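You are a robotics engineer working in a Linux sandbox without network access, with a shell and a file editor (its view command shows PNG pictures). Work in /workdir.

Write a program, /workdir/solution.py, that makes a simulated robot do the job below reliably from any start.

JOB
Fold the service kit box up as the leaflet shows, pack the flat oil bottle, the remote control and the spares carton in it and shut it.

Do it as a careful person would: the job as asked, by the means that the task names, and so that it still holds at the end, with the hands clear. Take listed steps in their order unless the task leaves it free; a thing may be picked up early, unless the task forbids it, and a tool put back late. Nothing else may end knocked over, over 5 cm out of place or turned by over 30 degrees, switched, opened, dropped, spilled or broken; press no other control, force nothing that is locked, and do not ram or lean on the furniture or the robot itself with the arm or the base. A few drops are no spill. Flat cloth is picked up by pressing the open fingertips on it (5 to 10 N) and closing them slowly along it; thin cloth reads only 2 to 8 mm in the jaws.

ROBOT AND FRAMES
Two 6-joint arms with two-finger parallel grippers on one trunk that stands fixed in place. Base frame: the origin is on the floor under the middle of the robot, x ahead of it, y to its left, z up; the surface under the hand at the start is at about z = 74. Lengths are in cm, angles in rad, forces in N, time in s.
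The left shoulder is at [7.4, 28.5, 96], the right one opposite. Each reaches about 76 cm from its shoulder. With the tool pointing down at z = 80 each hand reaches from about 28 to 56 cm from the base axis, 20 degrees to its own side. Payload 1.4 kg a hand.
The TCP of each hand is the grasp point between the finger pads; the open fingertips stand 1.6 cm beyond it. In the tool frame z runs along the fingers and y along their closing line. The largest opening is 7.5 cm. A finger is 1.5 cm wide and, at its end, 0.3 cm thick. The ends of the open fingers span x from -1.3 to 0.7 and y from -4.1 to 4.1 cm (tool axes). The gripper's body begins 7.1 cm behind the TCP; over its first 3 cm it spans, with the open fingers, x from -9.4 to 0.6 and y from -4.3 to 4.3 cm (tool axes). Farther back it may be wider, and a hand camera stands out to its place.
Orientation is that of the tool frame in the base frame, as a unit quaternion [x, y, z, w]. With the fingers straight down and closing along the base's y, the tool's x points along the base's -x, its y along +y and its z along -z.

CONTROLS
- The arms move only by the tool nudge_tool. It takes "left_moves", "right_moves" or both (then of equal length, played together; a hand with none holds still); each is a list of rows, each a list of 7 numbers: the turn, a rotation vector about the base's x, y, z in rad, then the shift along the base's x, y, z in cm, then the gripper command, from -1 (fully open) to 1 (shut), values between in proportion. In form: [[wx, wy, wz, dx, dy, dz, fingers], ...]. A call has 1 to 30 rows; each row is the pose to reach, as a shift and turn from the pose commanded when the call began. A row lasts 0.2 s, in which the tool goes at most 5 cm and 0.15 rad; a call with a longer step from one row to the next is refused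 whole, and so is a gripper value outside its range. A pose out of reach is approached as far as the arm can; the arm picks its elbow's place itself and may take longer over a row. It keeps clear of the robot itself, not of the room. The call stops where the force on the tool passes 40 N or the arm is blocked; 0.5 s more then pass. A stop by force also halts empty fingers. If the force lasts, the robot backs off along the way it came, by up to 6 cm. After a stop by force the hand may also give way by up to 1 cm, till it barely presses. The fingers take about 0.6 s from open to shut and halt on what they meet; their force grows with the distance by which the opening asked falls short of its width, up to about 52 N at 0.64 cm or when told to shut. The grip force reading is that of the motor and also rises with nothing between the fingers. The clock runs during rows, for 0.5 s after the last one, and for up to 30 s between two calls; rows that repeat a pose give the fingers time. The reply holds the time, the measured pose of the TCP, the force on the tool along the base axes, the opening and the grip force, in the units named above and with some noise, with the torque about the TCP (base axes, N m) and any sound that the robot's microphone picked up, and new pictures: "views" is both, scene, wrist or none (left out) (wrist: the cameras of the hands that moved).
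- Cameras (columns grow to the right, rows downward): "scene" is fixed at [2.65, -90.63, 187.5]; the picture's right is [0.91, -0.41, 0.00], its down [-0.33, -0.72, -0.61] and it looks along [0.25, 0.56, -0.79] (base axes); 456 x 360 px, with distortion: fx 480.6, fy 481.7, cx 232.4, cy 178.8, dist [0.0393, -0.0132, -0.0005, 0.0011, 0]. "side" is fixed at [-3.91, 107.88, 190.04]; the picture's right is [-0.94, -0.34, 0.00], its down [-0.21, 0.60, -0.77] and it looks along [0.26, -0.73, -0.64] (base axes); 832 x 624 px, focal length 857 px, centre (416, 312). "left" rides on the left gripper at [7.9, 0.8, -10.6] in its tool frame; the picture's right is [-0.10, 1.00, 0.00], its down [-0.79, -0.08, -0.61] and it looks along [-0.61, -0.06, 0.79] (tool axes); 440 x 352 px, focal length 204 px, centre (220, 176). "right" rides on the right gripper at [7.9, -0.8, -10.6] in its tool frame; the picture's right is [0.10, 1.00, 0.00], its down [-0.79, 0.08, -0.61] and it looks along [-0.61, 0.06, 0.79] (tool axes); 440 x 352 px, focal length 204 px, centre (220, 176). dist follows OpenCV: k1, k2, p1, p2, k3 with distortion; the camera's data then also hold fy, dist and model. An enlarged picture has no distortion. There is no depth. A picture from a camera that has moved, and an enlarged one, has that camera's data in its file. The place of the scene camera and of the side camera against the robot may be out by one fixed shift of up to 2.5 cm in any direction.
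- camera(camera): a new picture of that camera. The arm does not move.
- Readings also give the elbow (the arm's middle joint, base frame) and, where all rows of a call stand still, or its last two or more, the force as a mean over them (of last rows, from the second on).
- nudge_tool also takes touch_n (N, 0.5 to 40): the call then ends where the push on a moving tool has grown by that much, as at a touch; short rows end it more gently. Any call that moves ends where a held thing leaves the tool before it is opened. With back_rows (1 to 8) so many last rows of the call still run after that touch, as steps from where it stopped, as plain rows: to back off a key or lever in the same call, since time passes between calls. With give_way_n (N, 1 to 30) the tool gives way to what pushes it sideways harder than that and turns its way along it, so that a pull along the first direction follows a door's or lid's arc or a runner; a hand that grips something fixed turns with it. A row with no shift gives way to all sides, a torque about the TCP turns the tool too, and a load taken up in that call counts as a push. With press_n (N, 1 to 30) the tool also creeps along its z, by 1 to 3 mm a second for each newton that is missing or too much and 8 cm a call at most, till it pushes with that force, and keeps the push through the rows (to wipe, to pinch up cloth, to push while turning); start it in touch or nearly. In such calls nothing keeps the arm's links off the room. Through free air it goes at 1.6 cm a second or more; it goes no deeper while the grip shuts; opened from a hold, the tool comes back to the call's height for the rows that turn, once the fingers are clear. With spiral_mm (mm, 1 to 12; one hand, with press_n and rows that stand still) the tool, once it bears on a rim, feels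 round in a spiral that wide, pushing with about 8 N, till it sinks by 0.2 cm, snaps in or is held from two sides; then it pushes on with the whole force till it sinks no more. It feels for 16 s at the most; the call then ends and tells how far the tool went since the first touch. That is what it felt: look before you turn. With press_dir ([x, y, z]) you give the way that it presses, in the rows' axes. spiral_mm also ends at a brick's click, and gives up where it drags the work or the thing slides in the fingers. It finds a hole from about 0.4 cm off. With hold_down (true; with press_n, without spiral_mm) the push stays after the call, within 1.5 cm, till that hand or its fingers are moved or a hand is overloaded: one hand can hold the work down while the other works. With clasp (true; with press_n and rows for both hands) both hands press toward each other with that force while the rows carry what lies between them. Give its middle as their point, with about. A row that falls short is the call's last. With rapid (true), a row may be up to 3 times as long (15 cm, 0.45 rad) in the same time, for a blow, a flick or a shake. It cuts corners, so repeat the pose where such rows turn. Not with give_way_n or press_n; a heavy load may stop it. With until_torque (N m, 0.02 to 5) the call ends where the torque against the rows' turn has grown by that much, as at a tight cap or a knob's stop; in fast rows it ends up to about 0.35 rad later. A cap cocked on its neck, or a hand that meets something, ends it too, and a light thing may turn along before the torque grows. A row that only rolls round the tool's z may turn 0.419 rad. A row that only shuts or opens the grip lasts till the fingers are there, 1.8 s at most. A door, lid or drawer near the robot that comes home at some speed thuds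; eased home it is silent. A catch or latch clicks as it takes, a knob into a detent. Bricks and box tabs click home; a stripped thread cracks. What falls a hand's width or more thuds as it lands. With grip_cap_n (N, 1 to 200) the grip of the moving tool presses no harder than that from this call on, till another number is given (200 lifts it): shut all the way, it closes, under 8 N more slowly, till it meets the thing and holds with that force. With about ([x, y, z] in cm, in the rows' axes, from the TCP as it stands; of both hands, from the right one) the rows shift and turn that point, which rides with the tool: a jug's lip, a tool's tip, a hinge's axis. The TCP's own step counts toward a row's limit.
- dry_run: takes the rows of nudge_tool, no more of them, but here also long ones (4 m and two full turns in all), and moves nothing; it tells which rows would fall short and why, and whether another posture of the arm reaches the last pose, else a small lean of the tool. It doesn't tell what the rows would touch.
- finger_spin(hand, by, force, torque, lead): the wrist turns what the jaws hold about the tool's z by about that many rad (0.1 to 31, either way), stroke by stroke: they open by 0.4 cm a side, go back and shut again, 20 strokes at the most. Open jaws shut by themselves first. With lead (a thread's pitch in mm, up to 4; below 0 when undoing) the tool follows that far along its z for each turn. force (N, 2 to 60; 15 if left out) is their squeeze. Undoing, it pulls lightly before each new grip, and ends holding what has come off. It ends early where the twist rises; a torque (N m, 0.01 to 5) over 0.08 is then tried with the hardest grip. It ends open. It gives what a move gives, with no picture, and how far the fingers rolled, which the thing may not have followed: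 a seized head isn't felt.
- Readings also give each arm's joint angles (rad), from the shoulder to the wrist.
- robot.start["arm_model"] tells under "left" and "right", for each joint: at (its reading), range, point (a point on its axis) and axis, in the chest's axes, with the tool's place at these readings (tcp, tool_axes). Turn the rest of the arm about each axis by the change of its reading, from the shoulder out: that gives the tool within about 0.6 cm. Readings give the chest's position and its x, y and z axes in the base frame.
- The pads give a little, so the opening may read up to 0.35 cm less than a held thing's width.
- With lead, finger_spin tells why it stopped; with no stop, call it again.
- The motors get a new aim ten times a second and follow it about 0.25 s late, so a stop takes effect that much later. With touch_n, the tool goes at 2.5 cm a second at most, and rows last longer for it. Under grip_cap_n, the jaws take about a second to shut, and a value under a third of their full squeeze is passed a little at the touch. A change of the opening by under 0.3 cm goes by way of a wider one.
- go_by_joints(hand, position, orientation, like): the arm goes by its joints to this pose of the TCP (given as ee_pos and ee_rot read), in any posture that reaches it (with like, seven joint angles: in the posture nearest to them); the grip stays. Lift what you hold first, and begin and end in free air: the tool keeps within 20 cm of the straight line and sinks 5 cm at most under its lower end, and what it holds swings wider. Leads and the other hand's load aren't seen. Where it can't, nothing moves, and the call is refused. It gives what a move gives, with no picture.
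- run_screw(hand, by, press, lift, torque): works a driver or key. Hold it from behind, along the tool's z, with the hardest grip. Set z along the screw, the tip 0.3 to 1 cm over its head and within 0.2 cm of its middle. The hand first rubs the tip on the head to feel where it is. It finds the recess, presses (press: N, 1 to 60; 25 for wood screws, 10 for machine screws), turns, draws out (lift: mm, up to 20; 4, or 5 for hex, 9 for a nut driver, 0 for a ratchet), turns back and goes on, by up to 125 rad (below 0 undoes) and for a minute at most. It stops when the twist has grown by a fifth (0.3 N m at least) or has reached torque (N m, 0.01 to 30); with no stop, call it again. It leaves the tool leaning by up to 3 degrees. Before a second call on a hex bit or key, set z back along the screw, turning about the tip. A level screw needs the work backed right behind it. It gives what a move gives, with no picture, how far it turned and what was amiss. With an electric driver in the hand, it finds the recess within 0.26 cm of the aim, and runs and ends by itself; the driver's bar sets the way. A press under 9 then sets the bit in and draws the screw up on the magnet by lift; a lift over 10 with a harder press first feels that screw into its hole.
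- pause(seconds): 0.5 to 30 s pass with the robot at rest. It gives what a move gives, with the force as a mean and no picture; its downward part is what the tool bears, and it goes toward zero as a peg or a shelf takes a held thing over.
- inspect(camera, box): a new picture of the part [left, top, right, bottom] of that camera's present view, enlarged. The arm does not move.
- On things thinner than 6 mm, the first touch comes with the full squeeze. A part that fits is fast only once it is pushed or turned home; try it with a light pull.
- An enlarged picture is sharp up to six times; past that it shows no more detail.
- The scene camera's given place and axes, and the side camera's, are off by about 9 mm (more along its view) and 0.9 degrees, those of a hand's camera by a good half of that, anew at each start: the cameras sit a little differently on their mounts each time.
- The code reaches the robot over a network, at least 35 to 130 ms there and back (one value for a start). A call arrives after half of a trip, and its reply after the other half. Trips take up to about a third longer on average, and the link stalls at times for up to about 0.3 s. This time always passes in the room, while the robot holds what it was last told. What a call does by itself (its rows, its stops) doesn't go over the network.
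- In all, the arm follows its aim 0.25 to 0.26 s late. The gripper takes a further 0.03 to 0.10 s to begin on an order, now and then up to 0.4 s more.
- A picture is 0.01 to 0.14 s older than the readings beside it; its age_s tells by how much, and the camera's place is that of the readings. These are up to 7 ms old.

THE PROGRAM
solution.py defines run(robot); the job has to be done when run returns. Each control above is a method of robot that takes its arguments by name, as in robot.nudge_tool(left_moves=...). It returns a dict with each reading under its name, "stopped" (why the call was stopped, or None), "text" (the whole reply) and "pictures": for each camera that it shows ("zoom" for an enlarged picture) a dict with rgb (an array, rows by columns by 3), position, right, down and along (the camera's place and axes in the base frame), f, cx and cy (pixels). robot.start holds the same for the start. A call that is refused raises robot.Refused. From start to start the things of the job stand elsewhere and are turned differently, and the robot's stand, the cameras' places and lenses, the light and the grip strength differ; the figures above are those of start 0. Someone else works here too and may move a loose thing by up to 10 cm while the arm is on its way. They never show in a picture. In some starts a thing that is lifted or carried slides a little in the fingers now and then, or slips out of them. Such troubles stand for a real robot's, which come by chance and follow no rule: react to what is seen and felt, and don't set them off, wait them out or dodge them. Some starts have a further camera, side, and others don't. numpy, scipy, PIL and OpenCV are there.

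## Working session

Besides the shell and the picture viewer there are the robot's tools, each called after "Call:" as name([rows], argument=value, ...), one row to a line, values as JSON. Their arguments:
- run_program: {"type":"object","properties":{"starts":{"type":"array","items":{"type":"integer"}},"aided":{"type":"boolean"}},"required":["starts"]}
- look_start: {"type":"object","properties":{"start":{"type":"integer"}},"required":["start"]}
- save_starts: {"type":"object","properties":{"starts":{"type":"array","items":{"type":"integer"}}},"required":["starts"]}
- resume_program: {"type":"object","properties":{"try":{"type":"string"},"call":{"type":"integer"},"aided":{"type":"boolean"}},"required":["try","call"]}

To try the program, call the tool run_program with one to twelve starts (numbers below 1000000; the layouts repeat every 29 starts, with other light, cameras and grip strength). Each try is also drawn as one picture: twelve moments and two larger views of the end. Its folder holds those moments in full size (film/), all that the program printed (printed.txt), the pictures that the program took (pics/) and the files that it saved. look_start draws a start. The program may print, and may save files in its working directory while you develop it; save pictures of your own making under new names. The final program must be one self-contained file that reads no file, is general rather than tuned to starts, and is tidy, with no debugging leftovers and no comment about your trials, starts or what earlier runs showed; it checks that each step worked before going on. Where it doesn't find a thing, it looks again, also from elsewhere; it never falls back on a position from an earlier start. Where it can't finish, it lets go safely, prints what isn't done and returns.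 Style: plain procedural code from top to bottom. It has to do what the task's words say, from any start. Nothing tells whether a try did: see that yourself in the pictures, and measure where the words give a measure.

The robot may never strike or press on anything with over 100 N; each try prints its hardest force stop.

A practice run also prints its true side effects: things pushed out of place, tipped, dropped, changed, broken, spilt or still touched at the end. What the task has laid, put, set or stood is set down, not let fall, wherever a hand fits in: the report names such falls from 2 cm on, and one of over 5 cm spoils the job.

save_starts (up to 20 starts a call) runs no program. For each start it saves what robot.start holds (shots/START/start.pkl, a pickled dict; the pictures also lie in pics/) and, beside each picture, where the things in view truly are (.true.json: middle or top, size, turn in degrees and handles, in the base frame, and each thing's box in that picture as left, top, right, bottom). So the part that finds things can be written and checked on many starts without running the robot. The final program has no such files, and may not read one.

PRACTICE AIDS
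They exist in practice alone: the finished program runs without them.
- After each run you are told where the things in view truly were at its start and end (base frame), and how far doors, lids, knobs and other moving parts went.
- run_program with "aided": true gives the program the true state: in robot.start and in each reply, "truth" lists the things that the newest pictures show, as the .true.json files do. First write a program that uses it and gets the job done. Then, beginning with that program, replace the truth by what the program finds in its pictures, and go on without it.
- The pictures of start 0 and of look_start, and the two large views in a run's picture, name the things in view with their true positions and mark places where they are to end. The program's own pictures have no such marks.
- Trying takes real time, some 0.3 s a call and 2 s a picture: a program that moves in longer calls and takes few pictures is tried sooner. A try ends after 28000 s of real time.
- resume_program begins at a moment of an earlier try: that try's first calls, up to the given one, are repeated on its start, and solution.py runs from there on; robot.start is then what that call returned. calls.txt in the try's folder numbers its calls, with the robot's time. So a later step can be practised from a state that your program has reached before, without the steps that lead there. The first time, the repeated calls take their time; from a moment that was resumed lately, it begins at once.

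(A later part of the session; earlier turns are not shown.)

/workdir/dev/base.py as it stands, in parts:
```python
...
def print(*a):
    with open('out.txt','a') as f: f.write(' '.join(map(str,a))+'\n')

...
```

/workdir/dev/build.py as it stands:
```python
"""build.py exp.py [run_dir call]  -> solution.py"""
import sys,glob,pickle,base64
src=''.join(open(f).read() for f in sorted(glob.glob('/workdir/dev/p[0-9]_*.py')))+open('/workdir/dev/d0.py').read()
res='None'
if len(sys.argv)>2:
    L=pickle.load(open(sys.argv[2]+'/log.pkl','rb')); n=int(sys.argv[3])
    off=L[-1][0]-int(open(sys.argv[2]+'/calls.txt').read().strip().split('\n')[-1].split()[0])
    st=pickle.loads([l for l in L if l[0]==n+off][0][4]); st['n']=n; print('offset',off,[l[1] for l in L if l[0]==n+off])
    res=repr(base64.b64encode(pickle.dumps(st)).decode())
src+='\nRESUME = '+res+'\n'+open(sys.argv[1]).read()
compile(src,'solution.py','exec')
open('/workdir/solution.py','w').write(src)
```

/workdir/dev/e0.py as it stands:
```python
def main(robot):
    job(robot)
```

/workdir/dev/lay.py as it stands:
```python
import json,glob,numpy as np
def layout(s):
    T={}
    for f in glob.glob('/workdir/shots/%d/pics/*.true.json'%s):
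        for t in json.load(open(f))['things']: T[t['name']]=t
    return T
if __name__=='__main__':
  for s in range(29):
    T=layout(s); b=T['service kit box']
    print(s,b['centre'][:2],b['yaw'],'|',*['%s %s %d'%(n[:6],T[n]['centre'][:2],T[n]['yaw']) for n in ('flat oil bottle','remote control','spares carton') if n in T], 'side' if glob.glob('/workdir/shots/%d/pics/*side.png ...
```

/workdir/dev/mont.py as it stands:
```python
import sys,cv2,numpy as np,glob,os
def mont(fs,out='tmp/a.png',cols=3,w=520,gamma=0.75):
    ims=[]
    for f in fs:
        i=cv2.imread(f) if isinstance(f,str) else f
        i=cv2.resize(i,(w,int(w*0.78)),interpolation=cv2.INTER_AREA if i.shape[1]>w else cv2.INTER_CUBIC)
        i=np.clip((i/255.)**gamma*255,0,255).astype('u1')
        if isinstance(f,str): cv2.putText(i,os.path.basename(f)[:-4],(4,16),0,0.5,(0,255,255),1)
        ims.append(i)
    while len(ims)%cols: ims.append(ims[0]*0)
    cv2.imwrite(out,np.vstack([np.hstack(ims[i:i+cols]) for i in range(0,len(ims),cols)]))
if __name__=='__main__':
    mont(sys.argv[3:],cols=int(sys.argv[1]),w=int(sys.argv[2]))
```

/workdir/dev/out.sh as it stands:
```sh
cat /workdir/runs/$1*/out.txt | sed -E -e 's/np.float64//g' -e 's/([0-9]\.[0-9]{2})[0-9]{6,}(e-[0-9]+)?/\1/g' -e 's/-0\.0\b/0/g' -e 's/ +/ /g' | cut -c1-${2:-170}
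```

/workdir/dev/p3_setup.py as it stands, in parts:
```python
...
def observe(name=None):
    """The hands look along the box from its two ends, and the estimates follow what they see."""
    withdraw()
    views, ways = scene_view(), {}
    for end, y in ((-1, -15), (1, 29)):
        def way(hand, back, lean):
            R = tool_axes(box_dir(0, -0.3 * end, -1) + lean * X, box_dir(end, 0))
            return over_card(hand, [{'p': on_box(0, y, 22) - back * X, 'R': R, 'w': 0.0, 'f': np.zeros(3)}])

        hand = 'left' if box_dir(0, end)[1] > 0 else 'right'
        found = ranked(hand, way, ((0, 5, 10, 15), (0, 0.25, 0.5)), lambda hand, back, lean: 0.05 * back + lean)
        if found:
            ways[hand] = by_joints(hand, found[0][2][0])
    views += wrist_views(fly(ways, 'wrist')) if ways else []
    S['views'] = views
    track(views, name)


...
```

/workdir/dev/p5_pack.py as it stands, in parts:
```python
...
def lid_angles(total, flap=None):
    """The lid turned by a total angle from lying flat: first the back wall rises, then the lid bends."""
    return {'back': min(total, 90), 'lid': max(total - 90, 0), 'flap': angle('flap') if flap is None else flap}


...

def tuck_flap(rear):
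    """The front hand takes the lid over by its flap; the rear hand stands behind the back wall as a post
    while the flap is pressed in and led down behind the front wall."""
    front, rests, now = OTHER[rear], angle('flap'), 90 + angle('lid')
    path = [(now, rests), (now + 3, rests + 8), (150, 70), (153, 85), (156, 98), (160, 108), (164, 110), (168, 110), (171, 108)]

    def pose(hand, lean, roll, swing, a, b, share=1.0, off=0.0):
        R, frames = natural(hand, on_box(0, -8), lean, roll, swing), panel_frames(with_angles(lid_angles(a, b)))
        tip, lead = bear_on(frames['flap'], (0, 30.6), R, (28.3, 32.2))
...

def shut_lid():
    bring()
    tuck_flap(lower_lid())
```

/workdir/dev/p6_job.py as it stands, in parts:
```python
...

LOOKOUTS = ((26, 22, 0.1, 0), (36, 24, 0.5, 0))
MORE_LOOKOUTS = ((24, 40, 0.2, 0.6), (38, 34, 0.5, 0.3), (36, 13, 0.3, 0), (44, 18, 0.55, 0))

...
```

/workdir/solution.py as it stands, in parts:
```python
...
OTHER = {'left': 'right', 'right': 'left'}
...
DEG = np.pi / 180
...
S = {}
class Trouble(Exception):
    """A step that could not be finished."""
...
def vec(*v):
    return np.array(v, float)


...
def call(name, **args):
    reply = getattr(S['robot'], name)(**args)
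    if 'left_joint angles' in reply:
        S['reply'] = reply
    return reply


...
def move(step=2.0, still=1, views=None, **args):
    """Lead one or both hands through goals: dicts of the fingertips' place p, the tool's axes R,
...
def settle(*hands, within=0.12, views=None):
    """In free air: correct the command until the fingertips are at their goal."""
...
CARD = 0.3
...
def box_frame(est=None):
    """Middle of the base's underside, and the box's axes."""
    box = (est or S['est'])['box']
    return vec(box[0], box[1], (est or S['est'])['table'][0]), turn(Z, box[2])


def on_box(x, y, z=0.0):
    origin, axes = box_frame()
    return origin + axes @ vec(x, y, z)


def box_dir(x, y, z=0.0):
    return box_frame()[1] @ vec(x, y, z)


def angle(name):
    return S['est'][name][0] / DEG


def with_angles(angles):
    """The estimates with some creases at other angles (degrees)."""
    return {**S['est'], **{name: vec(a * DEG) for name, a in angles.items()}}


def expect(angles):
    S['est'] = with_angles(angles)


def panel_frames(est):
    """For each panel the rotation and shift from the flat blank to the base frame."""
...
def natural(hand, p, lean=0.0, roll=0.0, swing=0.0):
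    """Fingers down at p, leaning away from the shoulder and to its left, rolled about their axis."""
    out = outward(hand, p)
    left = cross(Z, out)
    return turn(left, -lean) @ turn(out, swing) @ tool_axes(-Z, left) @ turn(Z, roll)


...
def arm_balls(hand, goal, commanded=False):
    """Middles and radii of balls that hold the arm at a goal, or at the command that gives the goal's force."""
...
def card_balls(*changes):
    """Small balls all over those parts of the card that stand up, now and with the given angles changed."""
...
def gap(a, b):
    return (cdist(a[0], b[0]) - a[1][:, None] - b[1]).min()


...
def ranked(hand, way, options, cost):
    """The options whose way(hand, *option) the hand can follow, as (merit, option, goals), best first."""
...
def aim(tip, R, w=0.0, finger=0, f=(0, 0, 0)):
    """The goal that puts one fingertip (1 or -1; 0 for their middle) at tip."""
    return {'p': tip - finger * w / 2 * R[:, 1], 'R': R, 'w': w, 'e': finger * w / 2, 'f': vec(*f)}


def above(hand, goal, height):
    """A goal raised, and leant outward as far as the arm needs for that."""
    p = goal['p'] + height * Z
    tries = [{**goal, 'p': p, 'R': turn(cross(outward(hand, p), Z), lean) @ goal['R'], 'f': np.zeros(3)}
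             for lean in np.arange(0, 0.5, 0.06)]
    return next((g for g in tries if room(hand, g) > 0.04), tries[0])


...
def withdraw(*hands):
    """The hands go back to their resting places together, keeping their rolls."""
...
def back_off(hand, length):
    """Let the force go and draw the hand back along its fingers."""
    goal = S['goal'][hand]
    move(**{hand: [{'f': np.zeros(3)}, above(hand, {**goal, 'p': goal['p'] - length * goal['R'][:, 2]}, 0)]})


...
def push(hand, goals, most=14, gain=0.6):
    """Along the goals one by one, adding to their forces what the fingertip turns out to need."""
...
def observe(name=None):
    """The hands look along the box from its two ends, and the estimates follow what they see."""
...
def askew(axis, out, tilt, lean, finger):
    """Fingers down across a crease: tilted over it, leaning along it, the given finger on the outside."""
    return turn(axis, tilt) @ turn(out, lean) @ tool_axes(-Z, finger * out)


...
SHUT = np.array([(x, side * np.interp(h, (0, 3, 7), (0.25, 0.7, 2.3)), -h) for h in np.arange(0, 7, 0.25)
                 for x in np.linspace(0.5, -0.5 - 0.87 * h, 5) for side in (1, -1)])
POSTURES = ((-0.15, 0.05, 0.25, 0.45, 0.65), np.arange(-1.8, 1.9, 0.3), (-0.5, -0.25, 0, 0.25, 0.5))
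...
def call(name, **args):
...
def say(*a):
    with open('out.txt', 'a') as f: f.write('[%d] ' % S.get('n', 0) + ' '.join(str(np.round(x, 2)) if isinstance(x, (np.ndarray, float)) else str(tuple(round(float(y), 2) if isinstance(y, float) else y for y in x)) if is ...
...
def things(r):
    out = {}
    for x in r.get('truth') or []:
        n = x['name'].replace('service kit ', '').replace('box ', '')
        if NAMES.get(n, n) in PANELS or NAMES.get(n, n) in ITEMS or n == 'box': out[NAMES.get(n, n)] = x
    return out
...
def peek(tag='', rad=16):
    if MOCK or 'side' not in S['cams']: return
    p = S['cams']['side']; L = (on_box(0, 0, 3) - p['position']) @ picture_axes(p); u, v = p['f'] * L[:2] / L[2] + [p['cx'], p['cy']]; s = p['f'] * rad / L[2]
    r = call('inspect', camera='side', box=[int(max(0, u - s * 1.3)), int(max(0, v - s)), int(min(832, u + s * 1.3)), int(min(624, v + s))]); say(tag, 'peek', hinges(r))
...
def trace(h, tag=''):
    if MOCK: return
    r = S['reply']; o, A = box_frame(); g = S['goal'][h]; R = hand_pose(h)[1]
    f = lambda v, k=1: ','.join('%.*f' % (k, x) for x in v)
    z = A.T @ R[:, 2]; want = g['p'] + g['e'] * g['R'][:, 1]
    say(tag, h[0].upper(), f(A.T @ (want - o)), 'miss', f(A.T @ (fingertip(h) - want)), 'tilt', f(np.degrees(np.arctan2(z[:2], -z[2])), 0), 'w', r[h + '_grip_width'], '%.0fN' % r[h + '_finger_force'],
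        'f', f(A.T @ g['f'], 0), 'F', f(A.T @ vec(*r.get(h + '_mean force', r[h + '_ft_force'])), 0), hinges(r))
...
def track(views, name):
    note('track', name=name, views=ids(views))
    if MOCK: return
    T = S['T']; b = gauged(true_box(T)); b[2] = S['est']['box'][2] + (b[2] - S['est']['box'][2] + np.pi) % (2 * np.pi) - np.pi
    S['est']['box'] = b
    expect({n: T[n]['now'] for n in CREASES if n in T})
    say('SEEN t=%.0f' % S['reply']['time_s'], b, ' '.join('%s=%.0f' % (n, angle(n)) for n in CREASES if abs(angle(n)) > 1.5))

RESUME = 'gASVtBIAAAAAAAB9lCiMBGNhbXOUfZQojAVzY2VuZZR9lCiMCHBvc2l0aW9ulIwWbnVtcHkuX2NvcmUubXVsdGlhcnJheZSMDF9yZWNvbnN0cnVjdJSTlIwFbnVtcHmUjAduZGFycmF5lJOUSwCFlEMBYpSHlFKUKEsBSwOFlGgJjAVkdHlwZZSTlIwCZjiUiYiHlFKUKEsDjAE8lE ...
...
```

View /workdir/tmp/a.png

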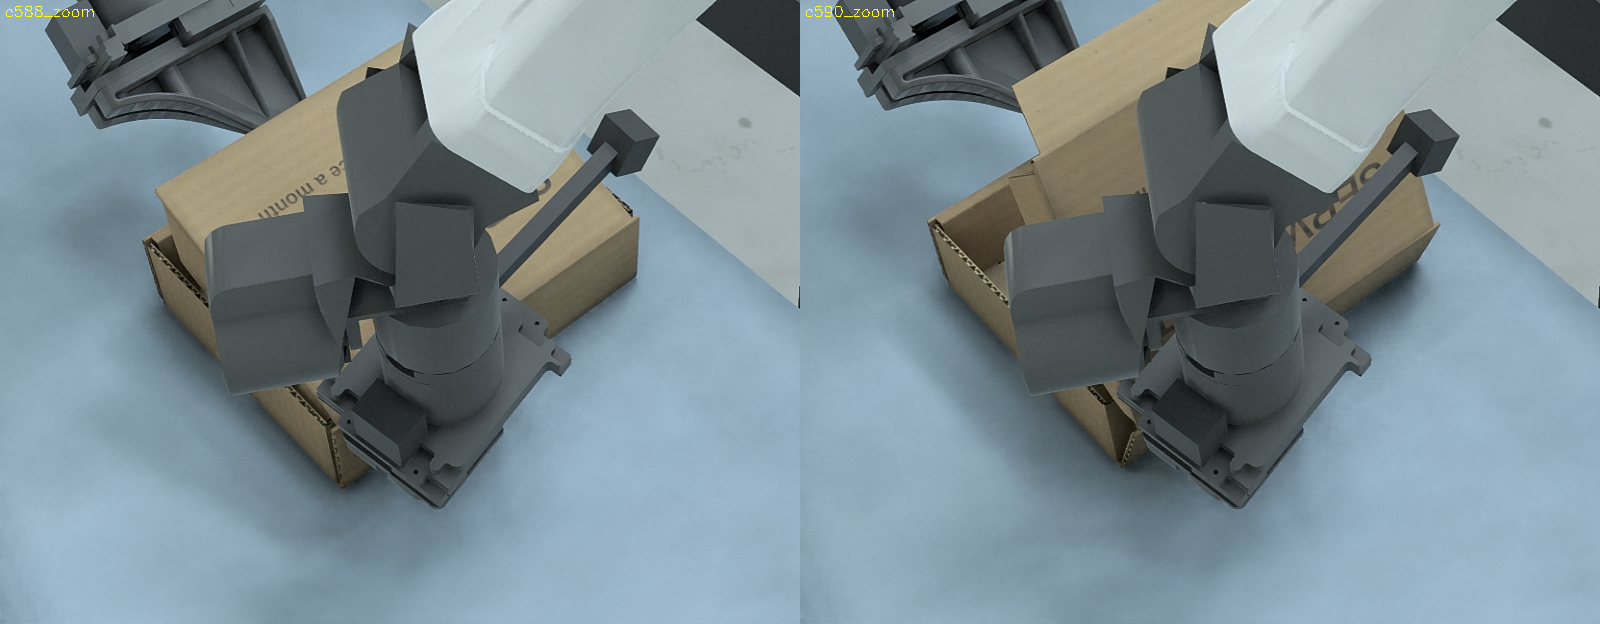

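```bash
cd /workdir/dev; python3 - <<'E'
s=open('p5_pack.py').read()
a=s.index('def tuck_flap'); b=s.index('def shut_lid')
new='''def stand_behind(hand):
    """The shut fingers stand on the bench against the back wall, as a post. Returns their goal."""
    def post(hand, lean, roll, swing, force=0.0):
        R = natural(hand, on_box(0, 9), lean, roll, swing)
        points = SHUT @ R.T @ box_frame()[1]
        lead = [-points[(points[:, 2] > low) & (points[:, 2] < 4.9), 1].min() for low in (-9, 3.9)]
        return {**aim(on_box(0, 8.5 + lead[0], -points[:, 2].min()), R, f=force * box_dir(0, -0.2, -1)), 'lead': lead}

    card = card_balls()[0]
    card = card[card[:, 2] > on_box(0, 0, 6.5)[2]], 0.3
    posts = ranked(hand, lambda hand, *o: [post(hand, *o, 20)], POSTURES,
                   lambda hand, *o: 0.2 * (o[0] ** 2 + o[2] ** 2) + 0.1 * post(hand, *o)['lead'][0] - 0.5 * np.diff(post(hand, *o)['lead'])[0])
    option = next((f[1] for f in posts if gap(arm_balls(hand, f[2][0]), card) > 0), None)
    if option is None:
        raise Trouble('there is no room behind the box')
    stand = post(hand, *option)
    say('post', option, stand['lead'], stand['R'][:, 2])
    near = lambda y, z: above(hand, {**stand, 'p': stand['p'] + box_dir(0, y)}, z)
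    move(**{hand: [near(2, 14), near(2.5, 8), near(1.5, 0.6), near(0, 0.5)]})
    settle(hand)
    move(still=2, **{hand: [stand, post(hand, *option, 20)]}, views=V); trace(hand)
    S['est']['box'] = S['est']['box'] + box_dir(0, 0.2)
    return [near(0, 0), near(2, 1), near(2, 9)]


def tuck_flap(rear):
    """The front hand takes the lid over, with one fingertip on the flap and the other on the lid itself.
    It presses the flap in and leads it down behind the front wall, while the rear hand stands behind the box."""
    front, rests, now, width = OTHER[rear], angle('flap'), 90 + angle('lid'), 3.6

    def pose(hand, place, lean, finger, tilt, a, b, push=(0, 0), off=0.0):
        R, frames = askew(box_dir(-1, 0), box_dir(0, -1), tilt * DEG, lean, finger), panel_frames(with_angles(lid_angles(a, b)))
        across, (axes, origin) = -finger * width * R[:, 1], frames['flap']
        low = min((across @ -frames['lid'][0][:, 2] - CARD / 2) / np.sin(b * DEG), 2.4)
        tip = origin + axes @ vec(place, 28.27 + low, -CARD / 2 - off)
        return aim(tip + 0.5 * abs(lean) * Z, R, width, finger, box_dir(0, *push))

    def press(hand, place, lean, finger, tilt, a, force):
        R = askew(box_dir(-1, 0), box_dir(0, -1), tilt * DEG, lean, finger)
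        axes, origin = panel_frames(with_angles(lid_angles(a)))['lid']
        return aim(origin + axes @ vec(place, 25.2, -CARD / 2) + 0.5 * abs(lean) * Z, R, width, -finger, -force * Z)

    busy = arm_balls(rear, S['goal'][rear])
    options = ranked(front, lambda hand, *o: [pose(hand, *o, now, rests), pose(hand, *o[:3], 25, 165, 112, (5, -3)), press(hand, *o[:3], -8, 180, 10)],
                     ((-3, 0, 3), np.arange(-0.45, 0.46, 0.15), (1, -1), (25, 35, 45)),
                     lambda hand, place, lean, finger, tilt: 0.01 * abs(place) + 0.4 * lean ** 2 + 0.003 * tilt)
    option = next((f[1] for f in options if gap(arm_balls(front, f[2][0]), busy) > 1.5), None)
    if option is None:
        raise Trouble('the flap cannot be reached')
    say('tuck', option)
    start = pose(front, *option, now, rests, off=2)
    move(**{front: [{**start, 'p': start['p'] + box_dir(0, -7, 1)}, {'p': start['p'] + box_dir(0, -2, 1)}]}, views=V); trace(front)
    move(step=1, **{front: [pose(front, *option, now, rests, off=1), pose(front, *option, now + 3, rests + 8, (2, -3))]}, views=V); trace(front)
    back_off(rear, 5)
    away, option = stand_behind(rear), option[:3]
    push(front, [pose(front, *option, 25, *step) for step in
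                 ((150, 72, (3, -3)), (153, 90, (4, -3)), (156, 104, (5, -3)), (160, 112, (5, -3)), (164, 113, (5, -3)),
                  (168, 112, (5, -3)), (171, 106, (4, -3)))], most=14)
    peek()
    push(front, [press(front, *option, *step) for step in ((20, 173, 3), (10, 176, 3), (-2, 178, 3), (-8, 180, 5))], most=14)
    move(step=0.5, still=3, views=V, **{front: {'f': -12 * Z}}); trace(front)
    call('pause', seconds=10)
    peek()
    move(**{rear: away}, views=V); trace(rear)
    move(step=0.7, **{front: [{'f': np.zeros(3)}, above(front, S['goal'][front], 0.7)]}, views=V); trace(front)
    move(step=0.7, **{front: above(front, S['goal'][front], 6)}, views=V); trace(front)
    expect({'back': 90, 'lid': 90, 'flap': 90})


'''
open('p5_pack.py','w').write(s[:a]+new+s[b:])
E
cat > e1.py <<'E'
def main(robot):
    global V
    V = 'wrist'
    S['T'] = things(robot.start); track([], None)
    shut_lid(); withdraw(); peek(); call('pause', seconds=20); observe('lid')
E
cat mock.py; cd ..; python3 dev/build.py dev/e1.py runs/057_start7 561; python3 - <<'E'
import re
src=open('/workdir/solution.py').read()
exec(src)
S.update(pickle.loads(base64.b64decode(RESUME)))
for t in (25,-8):
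    R=askew(box_dir(-1,0),box_dir(0,-1),t*DEG,0,1); print(t,R.round(2))
E
```

```text
"""kinematic mock: python3 dev/mock.py start  (uses solution.py)"""
import sys,pickle,json,glob,os,time
sys.path.insert(0,'/workdir/dev')
from lay import layout
def load(path='/workdir/solution.py'):
    G={}; exec(compile(open(path).read(),path,'exec'),G); return G
class Mock:
    class Refused(Exception): pass
    def __init__(s,G,n):
        s.G=G; s.start=pickle.load(open('/workdir/shots/%d/start.pkl'%n,'rb')); s.start['truth']=list(layout(n).values()); s.r=dict(s.start); s.t=0; s.calls=0
    def nudge_tool(s,**k):
        G=s.G; np=G['np']; S=G['S']; r=dict(s.r); r['stopped']=None; r['text']='heard: click' if k.get('grip_cap_n')==14 else ''; r['truth']=[]; r['pictures']={}
        for h in G['HANDS']:
            if h+'_moves' in k:
                q=S['want'][h].copy(); w=S['goal'][h]['w']
                if k.get('grip_cap_n')==25 and S['goal'][h]['p'][2]<75.1 and abs(S['goal'][h]['R'][2,1])<.3: s.hold=h,(4.2 if h=='left' else 3.6)
                if k.get('grip_cap_n')==200: s.hold=None
                if getattr(s,'hold',None) and s.hold[0]==h: w=s.hold[1]
                if h=='left': q=(q-[0,0,0,0,np.pi,0])*[-1,1,1,1,-1,-1]
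                r[h+'_joint angles']=[q[0],q[1],0,*q[2:]]; r[h+'_grip_width']=round(w,2); n=len(k[h+'_moves']); r[h+'_finger_force']=10
                if k.get('views'): r['pictures'][h]={}
        s.t+=0.2*n+0.7; s.calls+=1; r['time_s']=s.t; s.r=r
        g=G['gap'](*[G['arm_balls'](h,S['goal'][h]) for h in G['HANDS']])
        if g<1: G['say']('ARMS',g)
        return r
    def pause(s,seconds): s.t+=seconds; return s.r
    def inspect(s,**k): return {**s.r,'pictures':{'zoom':{}}}
    def camera(s,**k): return {**s.r,'pictures':{k['camera']:{}}}
if __name__=='__main__':
    d='/workdir/tmp/m%s'%sys.argv[1]; os.makedirs(d,exist_ok=True); os.chdir(d); open('out.txt','w').close()
    G=load(); G['MOCK']=True
    m=Mock(G,int(sys.argv[1]))
    if len(sys.argv)>2:
        L=pickle.load(open('/workdir/'+sys.argv[2]+'/log.pkl','rb')); m.r=[l for l in L if l[0]<=int(sys.argv[3]) and 'left_ee_pos' in l[3]][-1][3]; m.r['text']=''; m.r['pictures']={}; m.start=m.r
    t=time.time(); G['run'](m); print(open('out.txt').read(), 'cpu %.1f'%(time.time()-t),'sim %.0f'%m.t,'calls',m.calls)
offset 0 ['nudge_tool', 'track']
25 [[ 1.    0.02  0.01]
 [ 0.03 -0.91 -0.42]
 [-0.    0.42 -0.91]]
-8 [[ 1.    0.03 -0.  ]
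 [ 0.03 -0.99  0.14]
 [ 0.   -0.14 -0.99]]
```

```bash
cd /workdir; sed -i 's/askew(box_dir(-1, 0), box_dir(0, -1), tilt \* DEG, lean, finger)/askew(box_dir(1, 0), box_dir(0, -1), tilt * DEG, lean, finger)/' dev/p5_pack.py; python3 dev/build.py dev/e1.py runs/057_start7 561; OMP_NUM_THREADS=1 python3 dev/mock.py 7 runs/057_start7 561
```

```text
offset 0 ['nudge_tool', 'track']
[561] lower left (0.25, -0.9, -0.25) hold (-6.0, -7.95, -0.2, 0.44)
[571] tuck (0, -0.0, -1, 25)
[574] post (0.05, -0.9, -0.25) (0.34, 0.34) [-0.12 -0.22 -0.97]
[596] END 112.7
 cpu 5.1 sim 113 calls 31
```

Call:
resume_program(try="057", call=561, aided=true)

```text
refused: try: one of 046_start7, 047_start7, 048_start7, 049_start7, 050_start7, 051_start7, 052_start7, 053_start7, 054_start7, 055_start7, 056_start7, 057_start7
```

Call:
resume_program(try="057_start7", call=561, aided=true)

```text
start 7: the program ran to its end; ended at 1338 s after 40 calls; force stops 0; side effects: none; picture: runs/058_start7/film.png
truly, at the start (base frame, cm): service kit box middle [41.3, -7.9, 74.1], turned -10.0 degrees; flat oil bottle middle [42.3, -39.9, 75.0], turned 101.0 degrees; service kit box inside top [41.3, -7.7, 74.3], turned -10.0 degrees; remote control middle [30.0, -34.9, 74.8], turned -107.0 degrees; spares carton middle [30.3, 27.5, 75.0], turned -177.0 degrees; service kit box left back ear middle [30.9, 4.7, 74.1], turned to 0.0 degrees (shut 90.0, open 0.0); service kit box inner wall middle [38.4, -23.6, 74.1], turned to -0.0 degrees (shut 90.0, open 0.0); service kit box wall top middle [38.9, -21.0, 74.1], turned to -0.0 degrees (shut 90.0, open 0.0); service kit box front wall middle [39.4, -18.3, 74.1], turned to -0.0 degrees (shut 90.0, open 0.0);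 service kit box left side middle [28.9, -5.6, 74.1], turned to 0.0 degrees (shut 90.0, open 0.0); service kit box left front ear middle [27.0, -16.2, 74.1], turned to -0.0 degrees (shut 90.0, open 0.0); service kit box left lid wing middle [33.7, 14.8, 74.1], turned to 0.0 degrees (shut 90.0, open 0.0); service kit box back wall middle [43.2, 2.5, 74.1], turned to -0.0 degrees (shut 90.0, open 0.0); service kit box right front ear middle [51.7, -20.7, 74.1], turned to -0.0 degrees (shut 90.0, open 0.0); service kit box lid middle [45.0, 12.4, 74.1], turned to 0.0 degrees (shut 90.0, open 0.0); service kit box right side middle [53.7, -10.1, 74.1], turned to 0.0 degrees (shut 90.0, open 0.0)
truly, at the end (base frame, cm): service kit box middle [38.8, -6.6, 74.1], turned 0.0 degrees; flat oil bottle middle [32.6, -6.9, 75.3], turned -179.0 degrees; remote control middle [44.7, -6.4, 75.1], turned 1.0 degrees; spares carton middle [38.8, -3.4, 75.3], turned 0.0 degrees; service kit box wall top middle [38.9, -14.5, 79.0], turned to 80.3 degrees (shut 90.0, open 0.0); service kit box front wall middle [38.9, -14.8, 76.6], turned to 89.5 degrees (shut 90.0, open 0.0); service kit box inner wall middle [38.9, -14.1, 76.7], turned to 98.7 degrees (shut 90.0, open 0.0); service kit box lid flap middle [38.9, -13.7, 76.3], turned to 84.8 degrees (shut 90.0, open 0.0); service kit box lid middle [38.8, -5.9, 78.6], turned to 94.9 degrees (shut 90.0, open 0.0); service kit box left lid wing middle [29.2, -6.2, 76.8], turned to 91.3 degrees (shut 90.0, open 0.0); service kit box right lid wing middle [48.5, -6.1, 76.8], turned to 91.1 degrees (shut 90.0, open 0.0); service kit box left side middle [28.7, -6.7, 76.6], turned to 89.7 degrees (shut 90.0, open 0.0); service kit box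 right side middle [49.0, -6.6, 76.6], turned to 89.7 degrees (shut 90.0, open 0.0); service kit box back wall middle [38.8, 1.6, 76.6], turned to 87.6 degrees (shut 90.0, open 0.0); service kit box left back ear middle [31.3, 1.1, 76.6], turned to 89.4 degrees (shut 90.0, open 0.0); red lead middle [31.0, 46.7, 74.3]
truly, parts that move: service kit box left back ear turns from 90 (shut) to 0 (open) degrees: 0 at the start, 0 to 90.1 on the way, 89.4 at the end; service kit box inner wall turns from 90 (shut) to 0 (open) degrees: -0 at the start, -0 to 99.2 on the way, 98.7 at the end; service kit box wall top turns from 90 (shut) to 0 (open) degrees: -0 at the start, -0 to 80.3 on the way, 80.3 at the end; service kit box front wall turns from 90 (shut) to 0 (open) degrees: -0 at the start, -0 to 90 on the way, 89.5 at the end; service kit box left side turns from 90 (shut) to 0 (open) degrees: 0 at the start, 0 to 89.9 on the way, 89.7 at the end; service kit box left front ear turns from 90 (shut) to 0 (open) degrees: -0 at the start, -0 to -0 on the way, -0 at the end; service kit box left lid wing turns from 90 (shut) to 0 (open) degrees: 0 at the start, 0 to 91.5 on the way, 91.3 at the end; service kit box back wall turns from 90 (shut) to 0 (open) degrees: -0 at the start, -0.1 to 90.5 on the way, 87.6 at the end
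```

```bash
cd /workdir; sh dev/out.sh 058 200
```

```text
[561] SEEN t=1217 [39.52 -5.86 0.03] front=90 top=80 inner=99 back=23 flap=47 side+=90 ear+=90 rear+=91 wing+=91 side-=90 ear-=90 rear-=88 wing-=91
[561] lower left (0.25, -0.9, -0.25) hold (-6.0, -7.95, -0.2, 0.44)
[564] R -6.0,-8.0,5.1 miss -0.3,0.1,0 tilt -11,25 w 0.0 43N f 0,0,-12 F -1,-1,16 front=90 top=80 inner=99 back=23 flap=47 side+=90 rear+=91 side-=90 rear-=88 wing-=91 box [38.8, -6.6, 74.1] 1.0 t0
[567] L 0,13.3,17.2 miss 0.1,-0.6,0.4 tilt 1,-22 w 0.0 45N f 0,-2,1 F -2,2,-1 back=70 lid=9 flap=52 wing+=91 box [38.8, -6.6, 74.2] 0.0 t0
[568] L 0.0,2.5,16.2 miss 0,-0.3,0.4 tilt 0,-21 w 0.0 46N f -0,-2,-1 F -2,1,0 back=90 lid=27 rear-=90
[569] L 0.0,-0.8,11.5 miss -0.1,-0.4,0.6 tilt 0,-21 w 0.0 46N f -0,-1,-2 F 1,0,2 lid=52 box [38.8, -6.6, 74.1] 0.0 t0
[571] tuck (0, 0, -1, 25)
[572] R 0.0,-9.2,16.3 miss -0.4,0,-0.2 tilt 1,25 w 3.6 0N f 0,0,0 F -1,0,-1 lid=53
[573] R 0.0,-7.1,12.3 miss -0.4,0.2,-0.6 tilt 0,25 w 3.6 0N f -0,2,-3 F -0,-1,3 back=88 lid=60 flap=67
[574] post (0.05, -0.9, -0.25) (0.34, 0.34) [-0.12 -0.22 -0.97]
[578] L 0.0,8.8,0.1 miss 0.3,-0.1,-0.3 tilt -7,-12 w 0.0 45N f 0,-4,-20 F 2,4,22 lid=59 flap=68
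[579] R 0,-7.0,11.1 miss -0.3,0.1,-0.6 tilt 1,25 w 3.6 1N f -0,3,-3 F -0,-3,2 lid=62 flap=83
[580] R 0,-6.7,9.8 miss -0.4,0.1,-0.1 tilt 0,25 w 3.62 1N f 0,3,-1 F -0,-3,3 lid=63 flap=94
[581] R 0,-6.4,8.8 miss -0.3,0.1,0.1 tilt 1,25 w 3.62 2N f 1,4,-1 F -0,-4,2 lid=66 flap=104
[582] R 0,-6.3,7.8 miss -0.3,0.3,-0.1 tilt 1,25 w 3.58 1N f 1,4,-1 F -0,-3,2 lid=71 flap=118
[583] R 0,-6.4,6.8 miss -0.2,0.4,0.2 tilt 1,25 w 3.6 3N f 1,3,-1 F -1,-4,3 lid=74
[584] R 0,-6.6,6.0 miss -0.3,0.4,0.1 tilt 1,26 w 3.6 3N f 1,3,-1 F -1,-2,3 lid=78 flap=116
[585] R 0,-6.9,5.4 miss -0.2,0.3,0 tilt 1,25 w 3.62 4N f 1,1,-1 F -2,-1,2 lid=82 flap=115
[586] peek 
[587] R 0.0,-4.0,6.6 miss -0.2,0,-0.6 tilt 1,19 w 3.56 0N f 0,0,-3 F -2,0,1 lid=87 flap=91 rear-=89
[588] R 0,-4.1,6.0 miss -0.2,-0.1,-0.2 tilt 1,10 w 3.56 1N f 0,-0,-2 F -2,-1,2 lid=88 flap=90
[589] R 0.0,-4.1,5.5 miss -0.1,-0.2,0.0 tilt 1,-2 w 3.56 1N f 0,-1,-1 F -2,-0,0 lid=90 flap=89
[590] R 0.0,-4.1,5.1 miss -0.1,-0.2,-0.4 tilt 1,-8 w 3.56 0N f 0,-0,-3 F -3,-0,1 lid=94 flap=86
[591] R 0.0,-4.1,5.1 miss 0.0,-0.1,-0.4 tilt 1,-9 w 3.56 0N f 0,0,-12 F -2,-0,11 lid=95 flap=85
[593] peek rear+=90
[594] L 0,10.6,9.1 miss 0.3,0.0,-0.2 tilt -7,-12 w 0.0 45N f 0,0,0 F 0,-0,-0 
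[595] R 0.0,-4.1,5.8 miss -0.1,0,-0.2 tilt 1,-9 w 3.56 0N f 0,0,0 F 0,-0,-2 
[596] R 0.0,-4.1,11.8 miss -0.1,-0.2,-0.2 tilt 1,-9 w 3.56 0N f 0,0,0 F -1,-1,-2 
[598] peek 
[601] SEEN t=1338 [39.52 -5.86 0.02] front=90 top=80 inner=99 back=88 lid=95 flap=85 side+=90 ear+=90 rear+=90 wing+=91 side-=90 ear-=90 rear-=89 wing-=91
[601] END 1337.5
```

```bash
cd /workdir; python3 dev/mont.py 3 600 runs/058_start7/c586_zoom.png runs/058_start7/c593_zoom.png runs/058_start7/c598_zoom.png runs/058_start7/c600_zoom.png runs/058_start7/c601_left.png runs/058_start7/c601_right.png; cat runs/058_start7/printed.txt | tail -5
```

```text
(no output)
```

View /workdir/tmp/a.png

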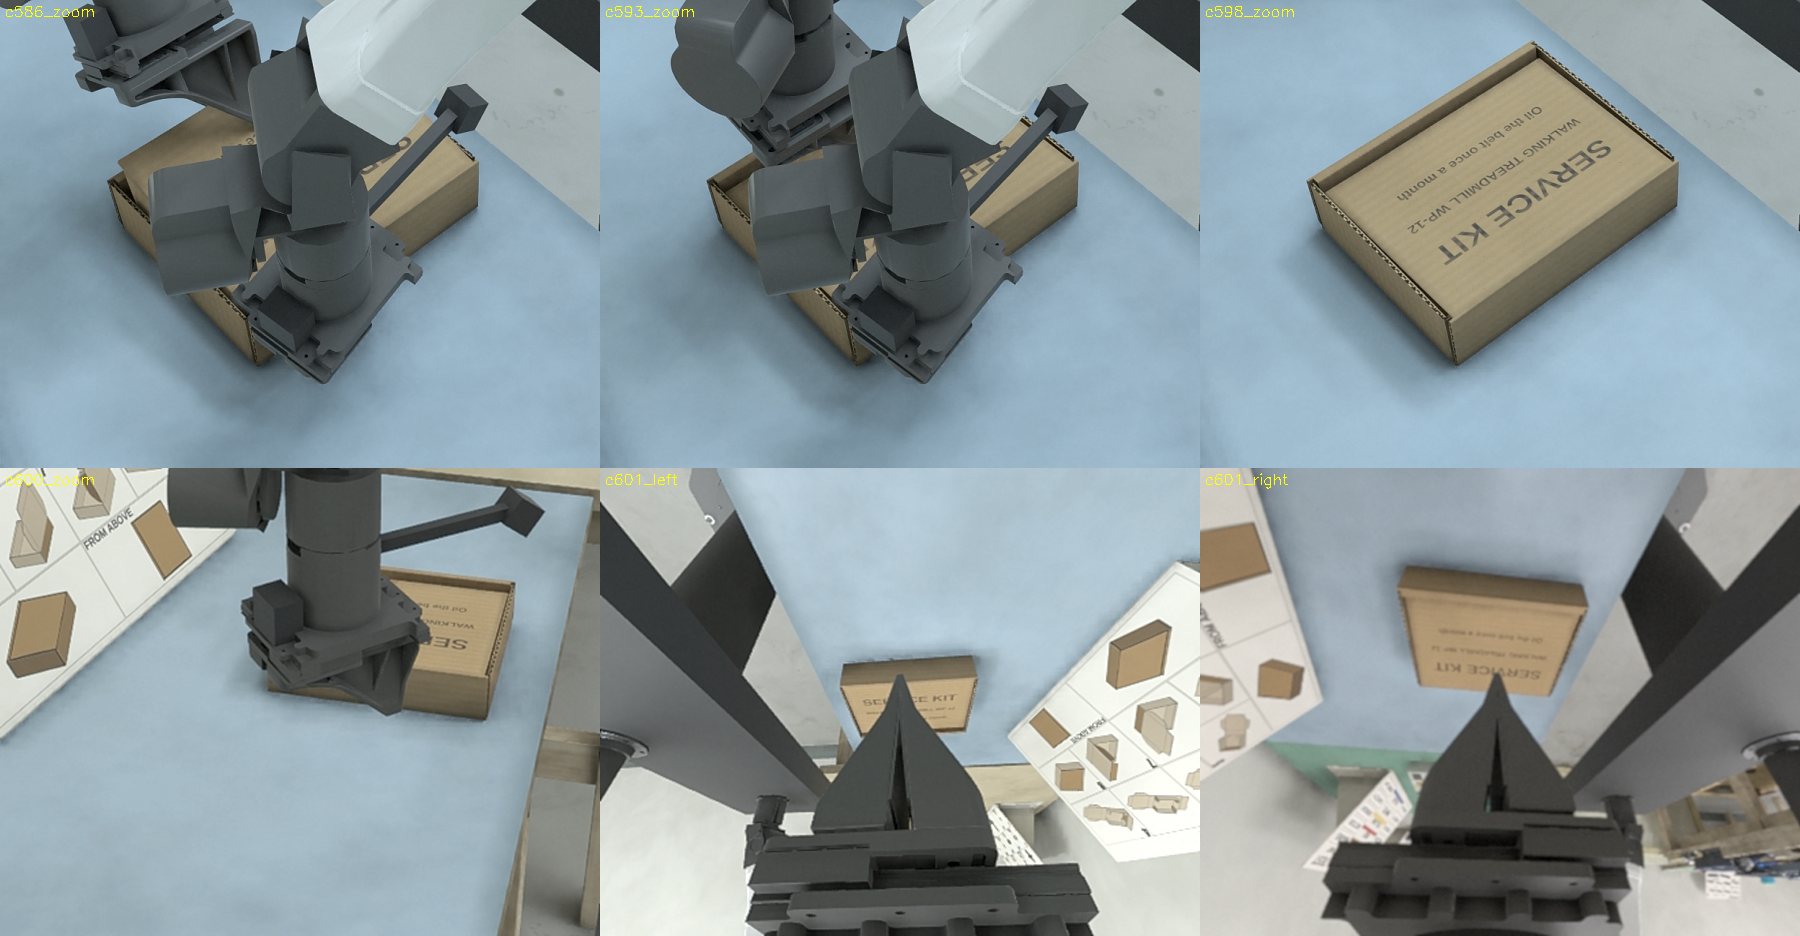

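```bash
cd /workdir; python3 - <<'E'
import re
s=open('dev/p5_pack.py').read()
s=s.replace("""((20, 173, 3), (10, 176, 3), (-2, 178, 3), (-8, 180, 5))], most=14)
    move(step=0.5, still=3, views=V, **{front: {'f': -12 * Z}}); trace(front)
""","""((20, 173, 2), (10, 176, 2), (-2, 178, 2), (-8, 180, 2), (-8, 180, 2))], most=14)
""")
open('dev/p5_pack.py','w').write(s)
s=open('dev/p3_setup.py').read()
s=s.replace("((-1, -15), (1, 29))","((-1, -18), (1, 32))")
open('dev/p3_setup.py','w').write(s)
s=open('dev/p6_job.py').read()
s=s.replace("(36, 24, 0.5, 0))\nMORE","(36, 24, 0.25, 0))\nMORE")
open('dev/p6_job.py','w').write(s)
E
python3 dev/build.py dev/e0.py; ls -ld --time-style=+%H:%M:%S runs/* | awk '{print $6,$7}' | tr '\n' ' '; export OMP_NUM_THREADS=1; (python3 dev/mock.py 13 > tmp/mo13.txt; python3 dev/mock.py 22 > tmp/mo22.txt ) & python3 dev/mock.py 26 > tmp/mo26.txt; python3 dev/mock.py 4 > tmp/mo4.txt; wait; for n in 13 22 26 4; do echo == $n; grep -E "TROUBLE|STOPPED|Error|ARMS|route|cpu|place|draw|park" tmp/mo$n.txt | cut -c1-150; done
```

```text
09:31:44 runs/003_start0 09:33:10 runs/004_start16 09:33:10 runs/004_start7 09:35:52 runs/005_start7 09:42:41 runs/006_start27 09:42:36 runs/006_start7 09:42:38 runs/006_start9 09:51:56 runs/007_start7 09:56:07 runs/008_start16 10:02:03 runs/009_start16 10:06:06 runs/010_start16 10:38:26 runs/011_start16 10:43:55 runs/012_start16 10:50:04 runs/013_start16 10:52:27 runs/014_start16 10:55:53 runs/015_start16 11:34:24 runs/016_start16 11:40:01 runs/017_start16 11:45:24 runs/018_start16 11:49:42 runs/019_start16 11:55:33 runs/020_start16 11:58:48 runs/021_start16 12:03:18 runs/022_start16 12:09:39 runs/023_start16 12:31:59 runs/024_start7 12:40:43 runs/025_start7 12:47:11 runs/026_start7 12:51:27 runs/027_start7 12:57:15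 runs/028_start7 13:17:23 runs/029_start7 13:27:46 runs/030_start7 13:34:49 runs/031_start7 13:56:21 runs/032_start7 14:02:24 runs/033_start7 14:05:06 runs/034_start7 14:27:34 runs/035_start7 15:09:34 runs/036_start7 15:18:01 runs/037_start7 15:30:03 runs/038_start7 15:34:54 runs/039_start7 15:40:42 runs/040_start7 15:51:20 runs/041_start7 16:01:59 runs/042_start7 16:12:40 runs/043_start7 16:24:57 runs/044_start7 16:29:34 runs/045_start7 16:42:01 runs/046_start7 17:22:33 runs/047_start7 17:36:37 runs/048_start7 17:47:55 runs/049_start7 17:57:29 runs/050_start7 18:01:53 runs/051_start7 18:06:45 runs/052_start7 18:43:39 runs/053_start7 18:57:40 runs/054_start7 19:17:13 runs/055_start7 19:54:20 runs/056_start7 20:08:33 runs/057_start7 20:21:43 runs/058_start7 == 13
[7] place [40. -7.  0.] edge 30.0 far 72.0
[416] draw remote control right (0.5, -1.57)
 cpu 51.0 sim 1197 calls 440
== 22
[7] place [38.    9.   -3.14] edge 23.0 far 63.0
 cpu 54.8 sim 1086 calls 402
== 26
[7] place [40. -5.  0.] edge 31.0 far 72.0
[7] park oil bottle [ 42.   -32.     1.57]
[441] draw spares carton left (0.6, -1.57)
 cpu 52.7 sim 1228 calls 453
== 4
[7] place [40. -9. -0.] edge 31.0 far 76.0
[7] park oil bottle [ 42.   -36.     1.57]
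[430] draw remote control right (0.7, -1.2)
 cpu 54.7 sim 1221 calls 454
```

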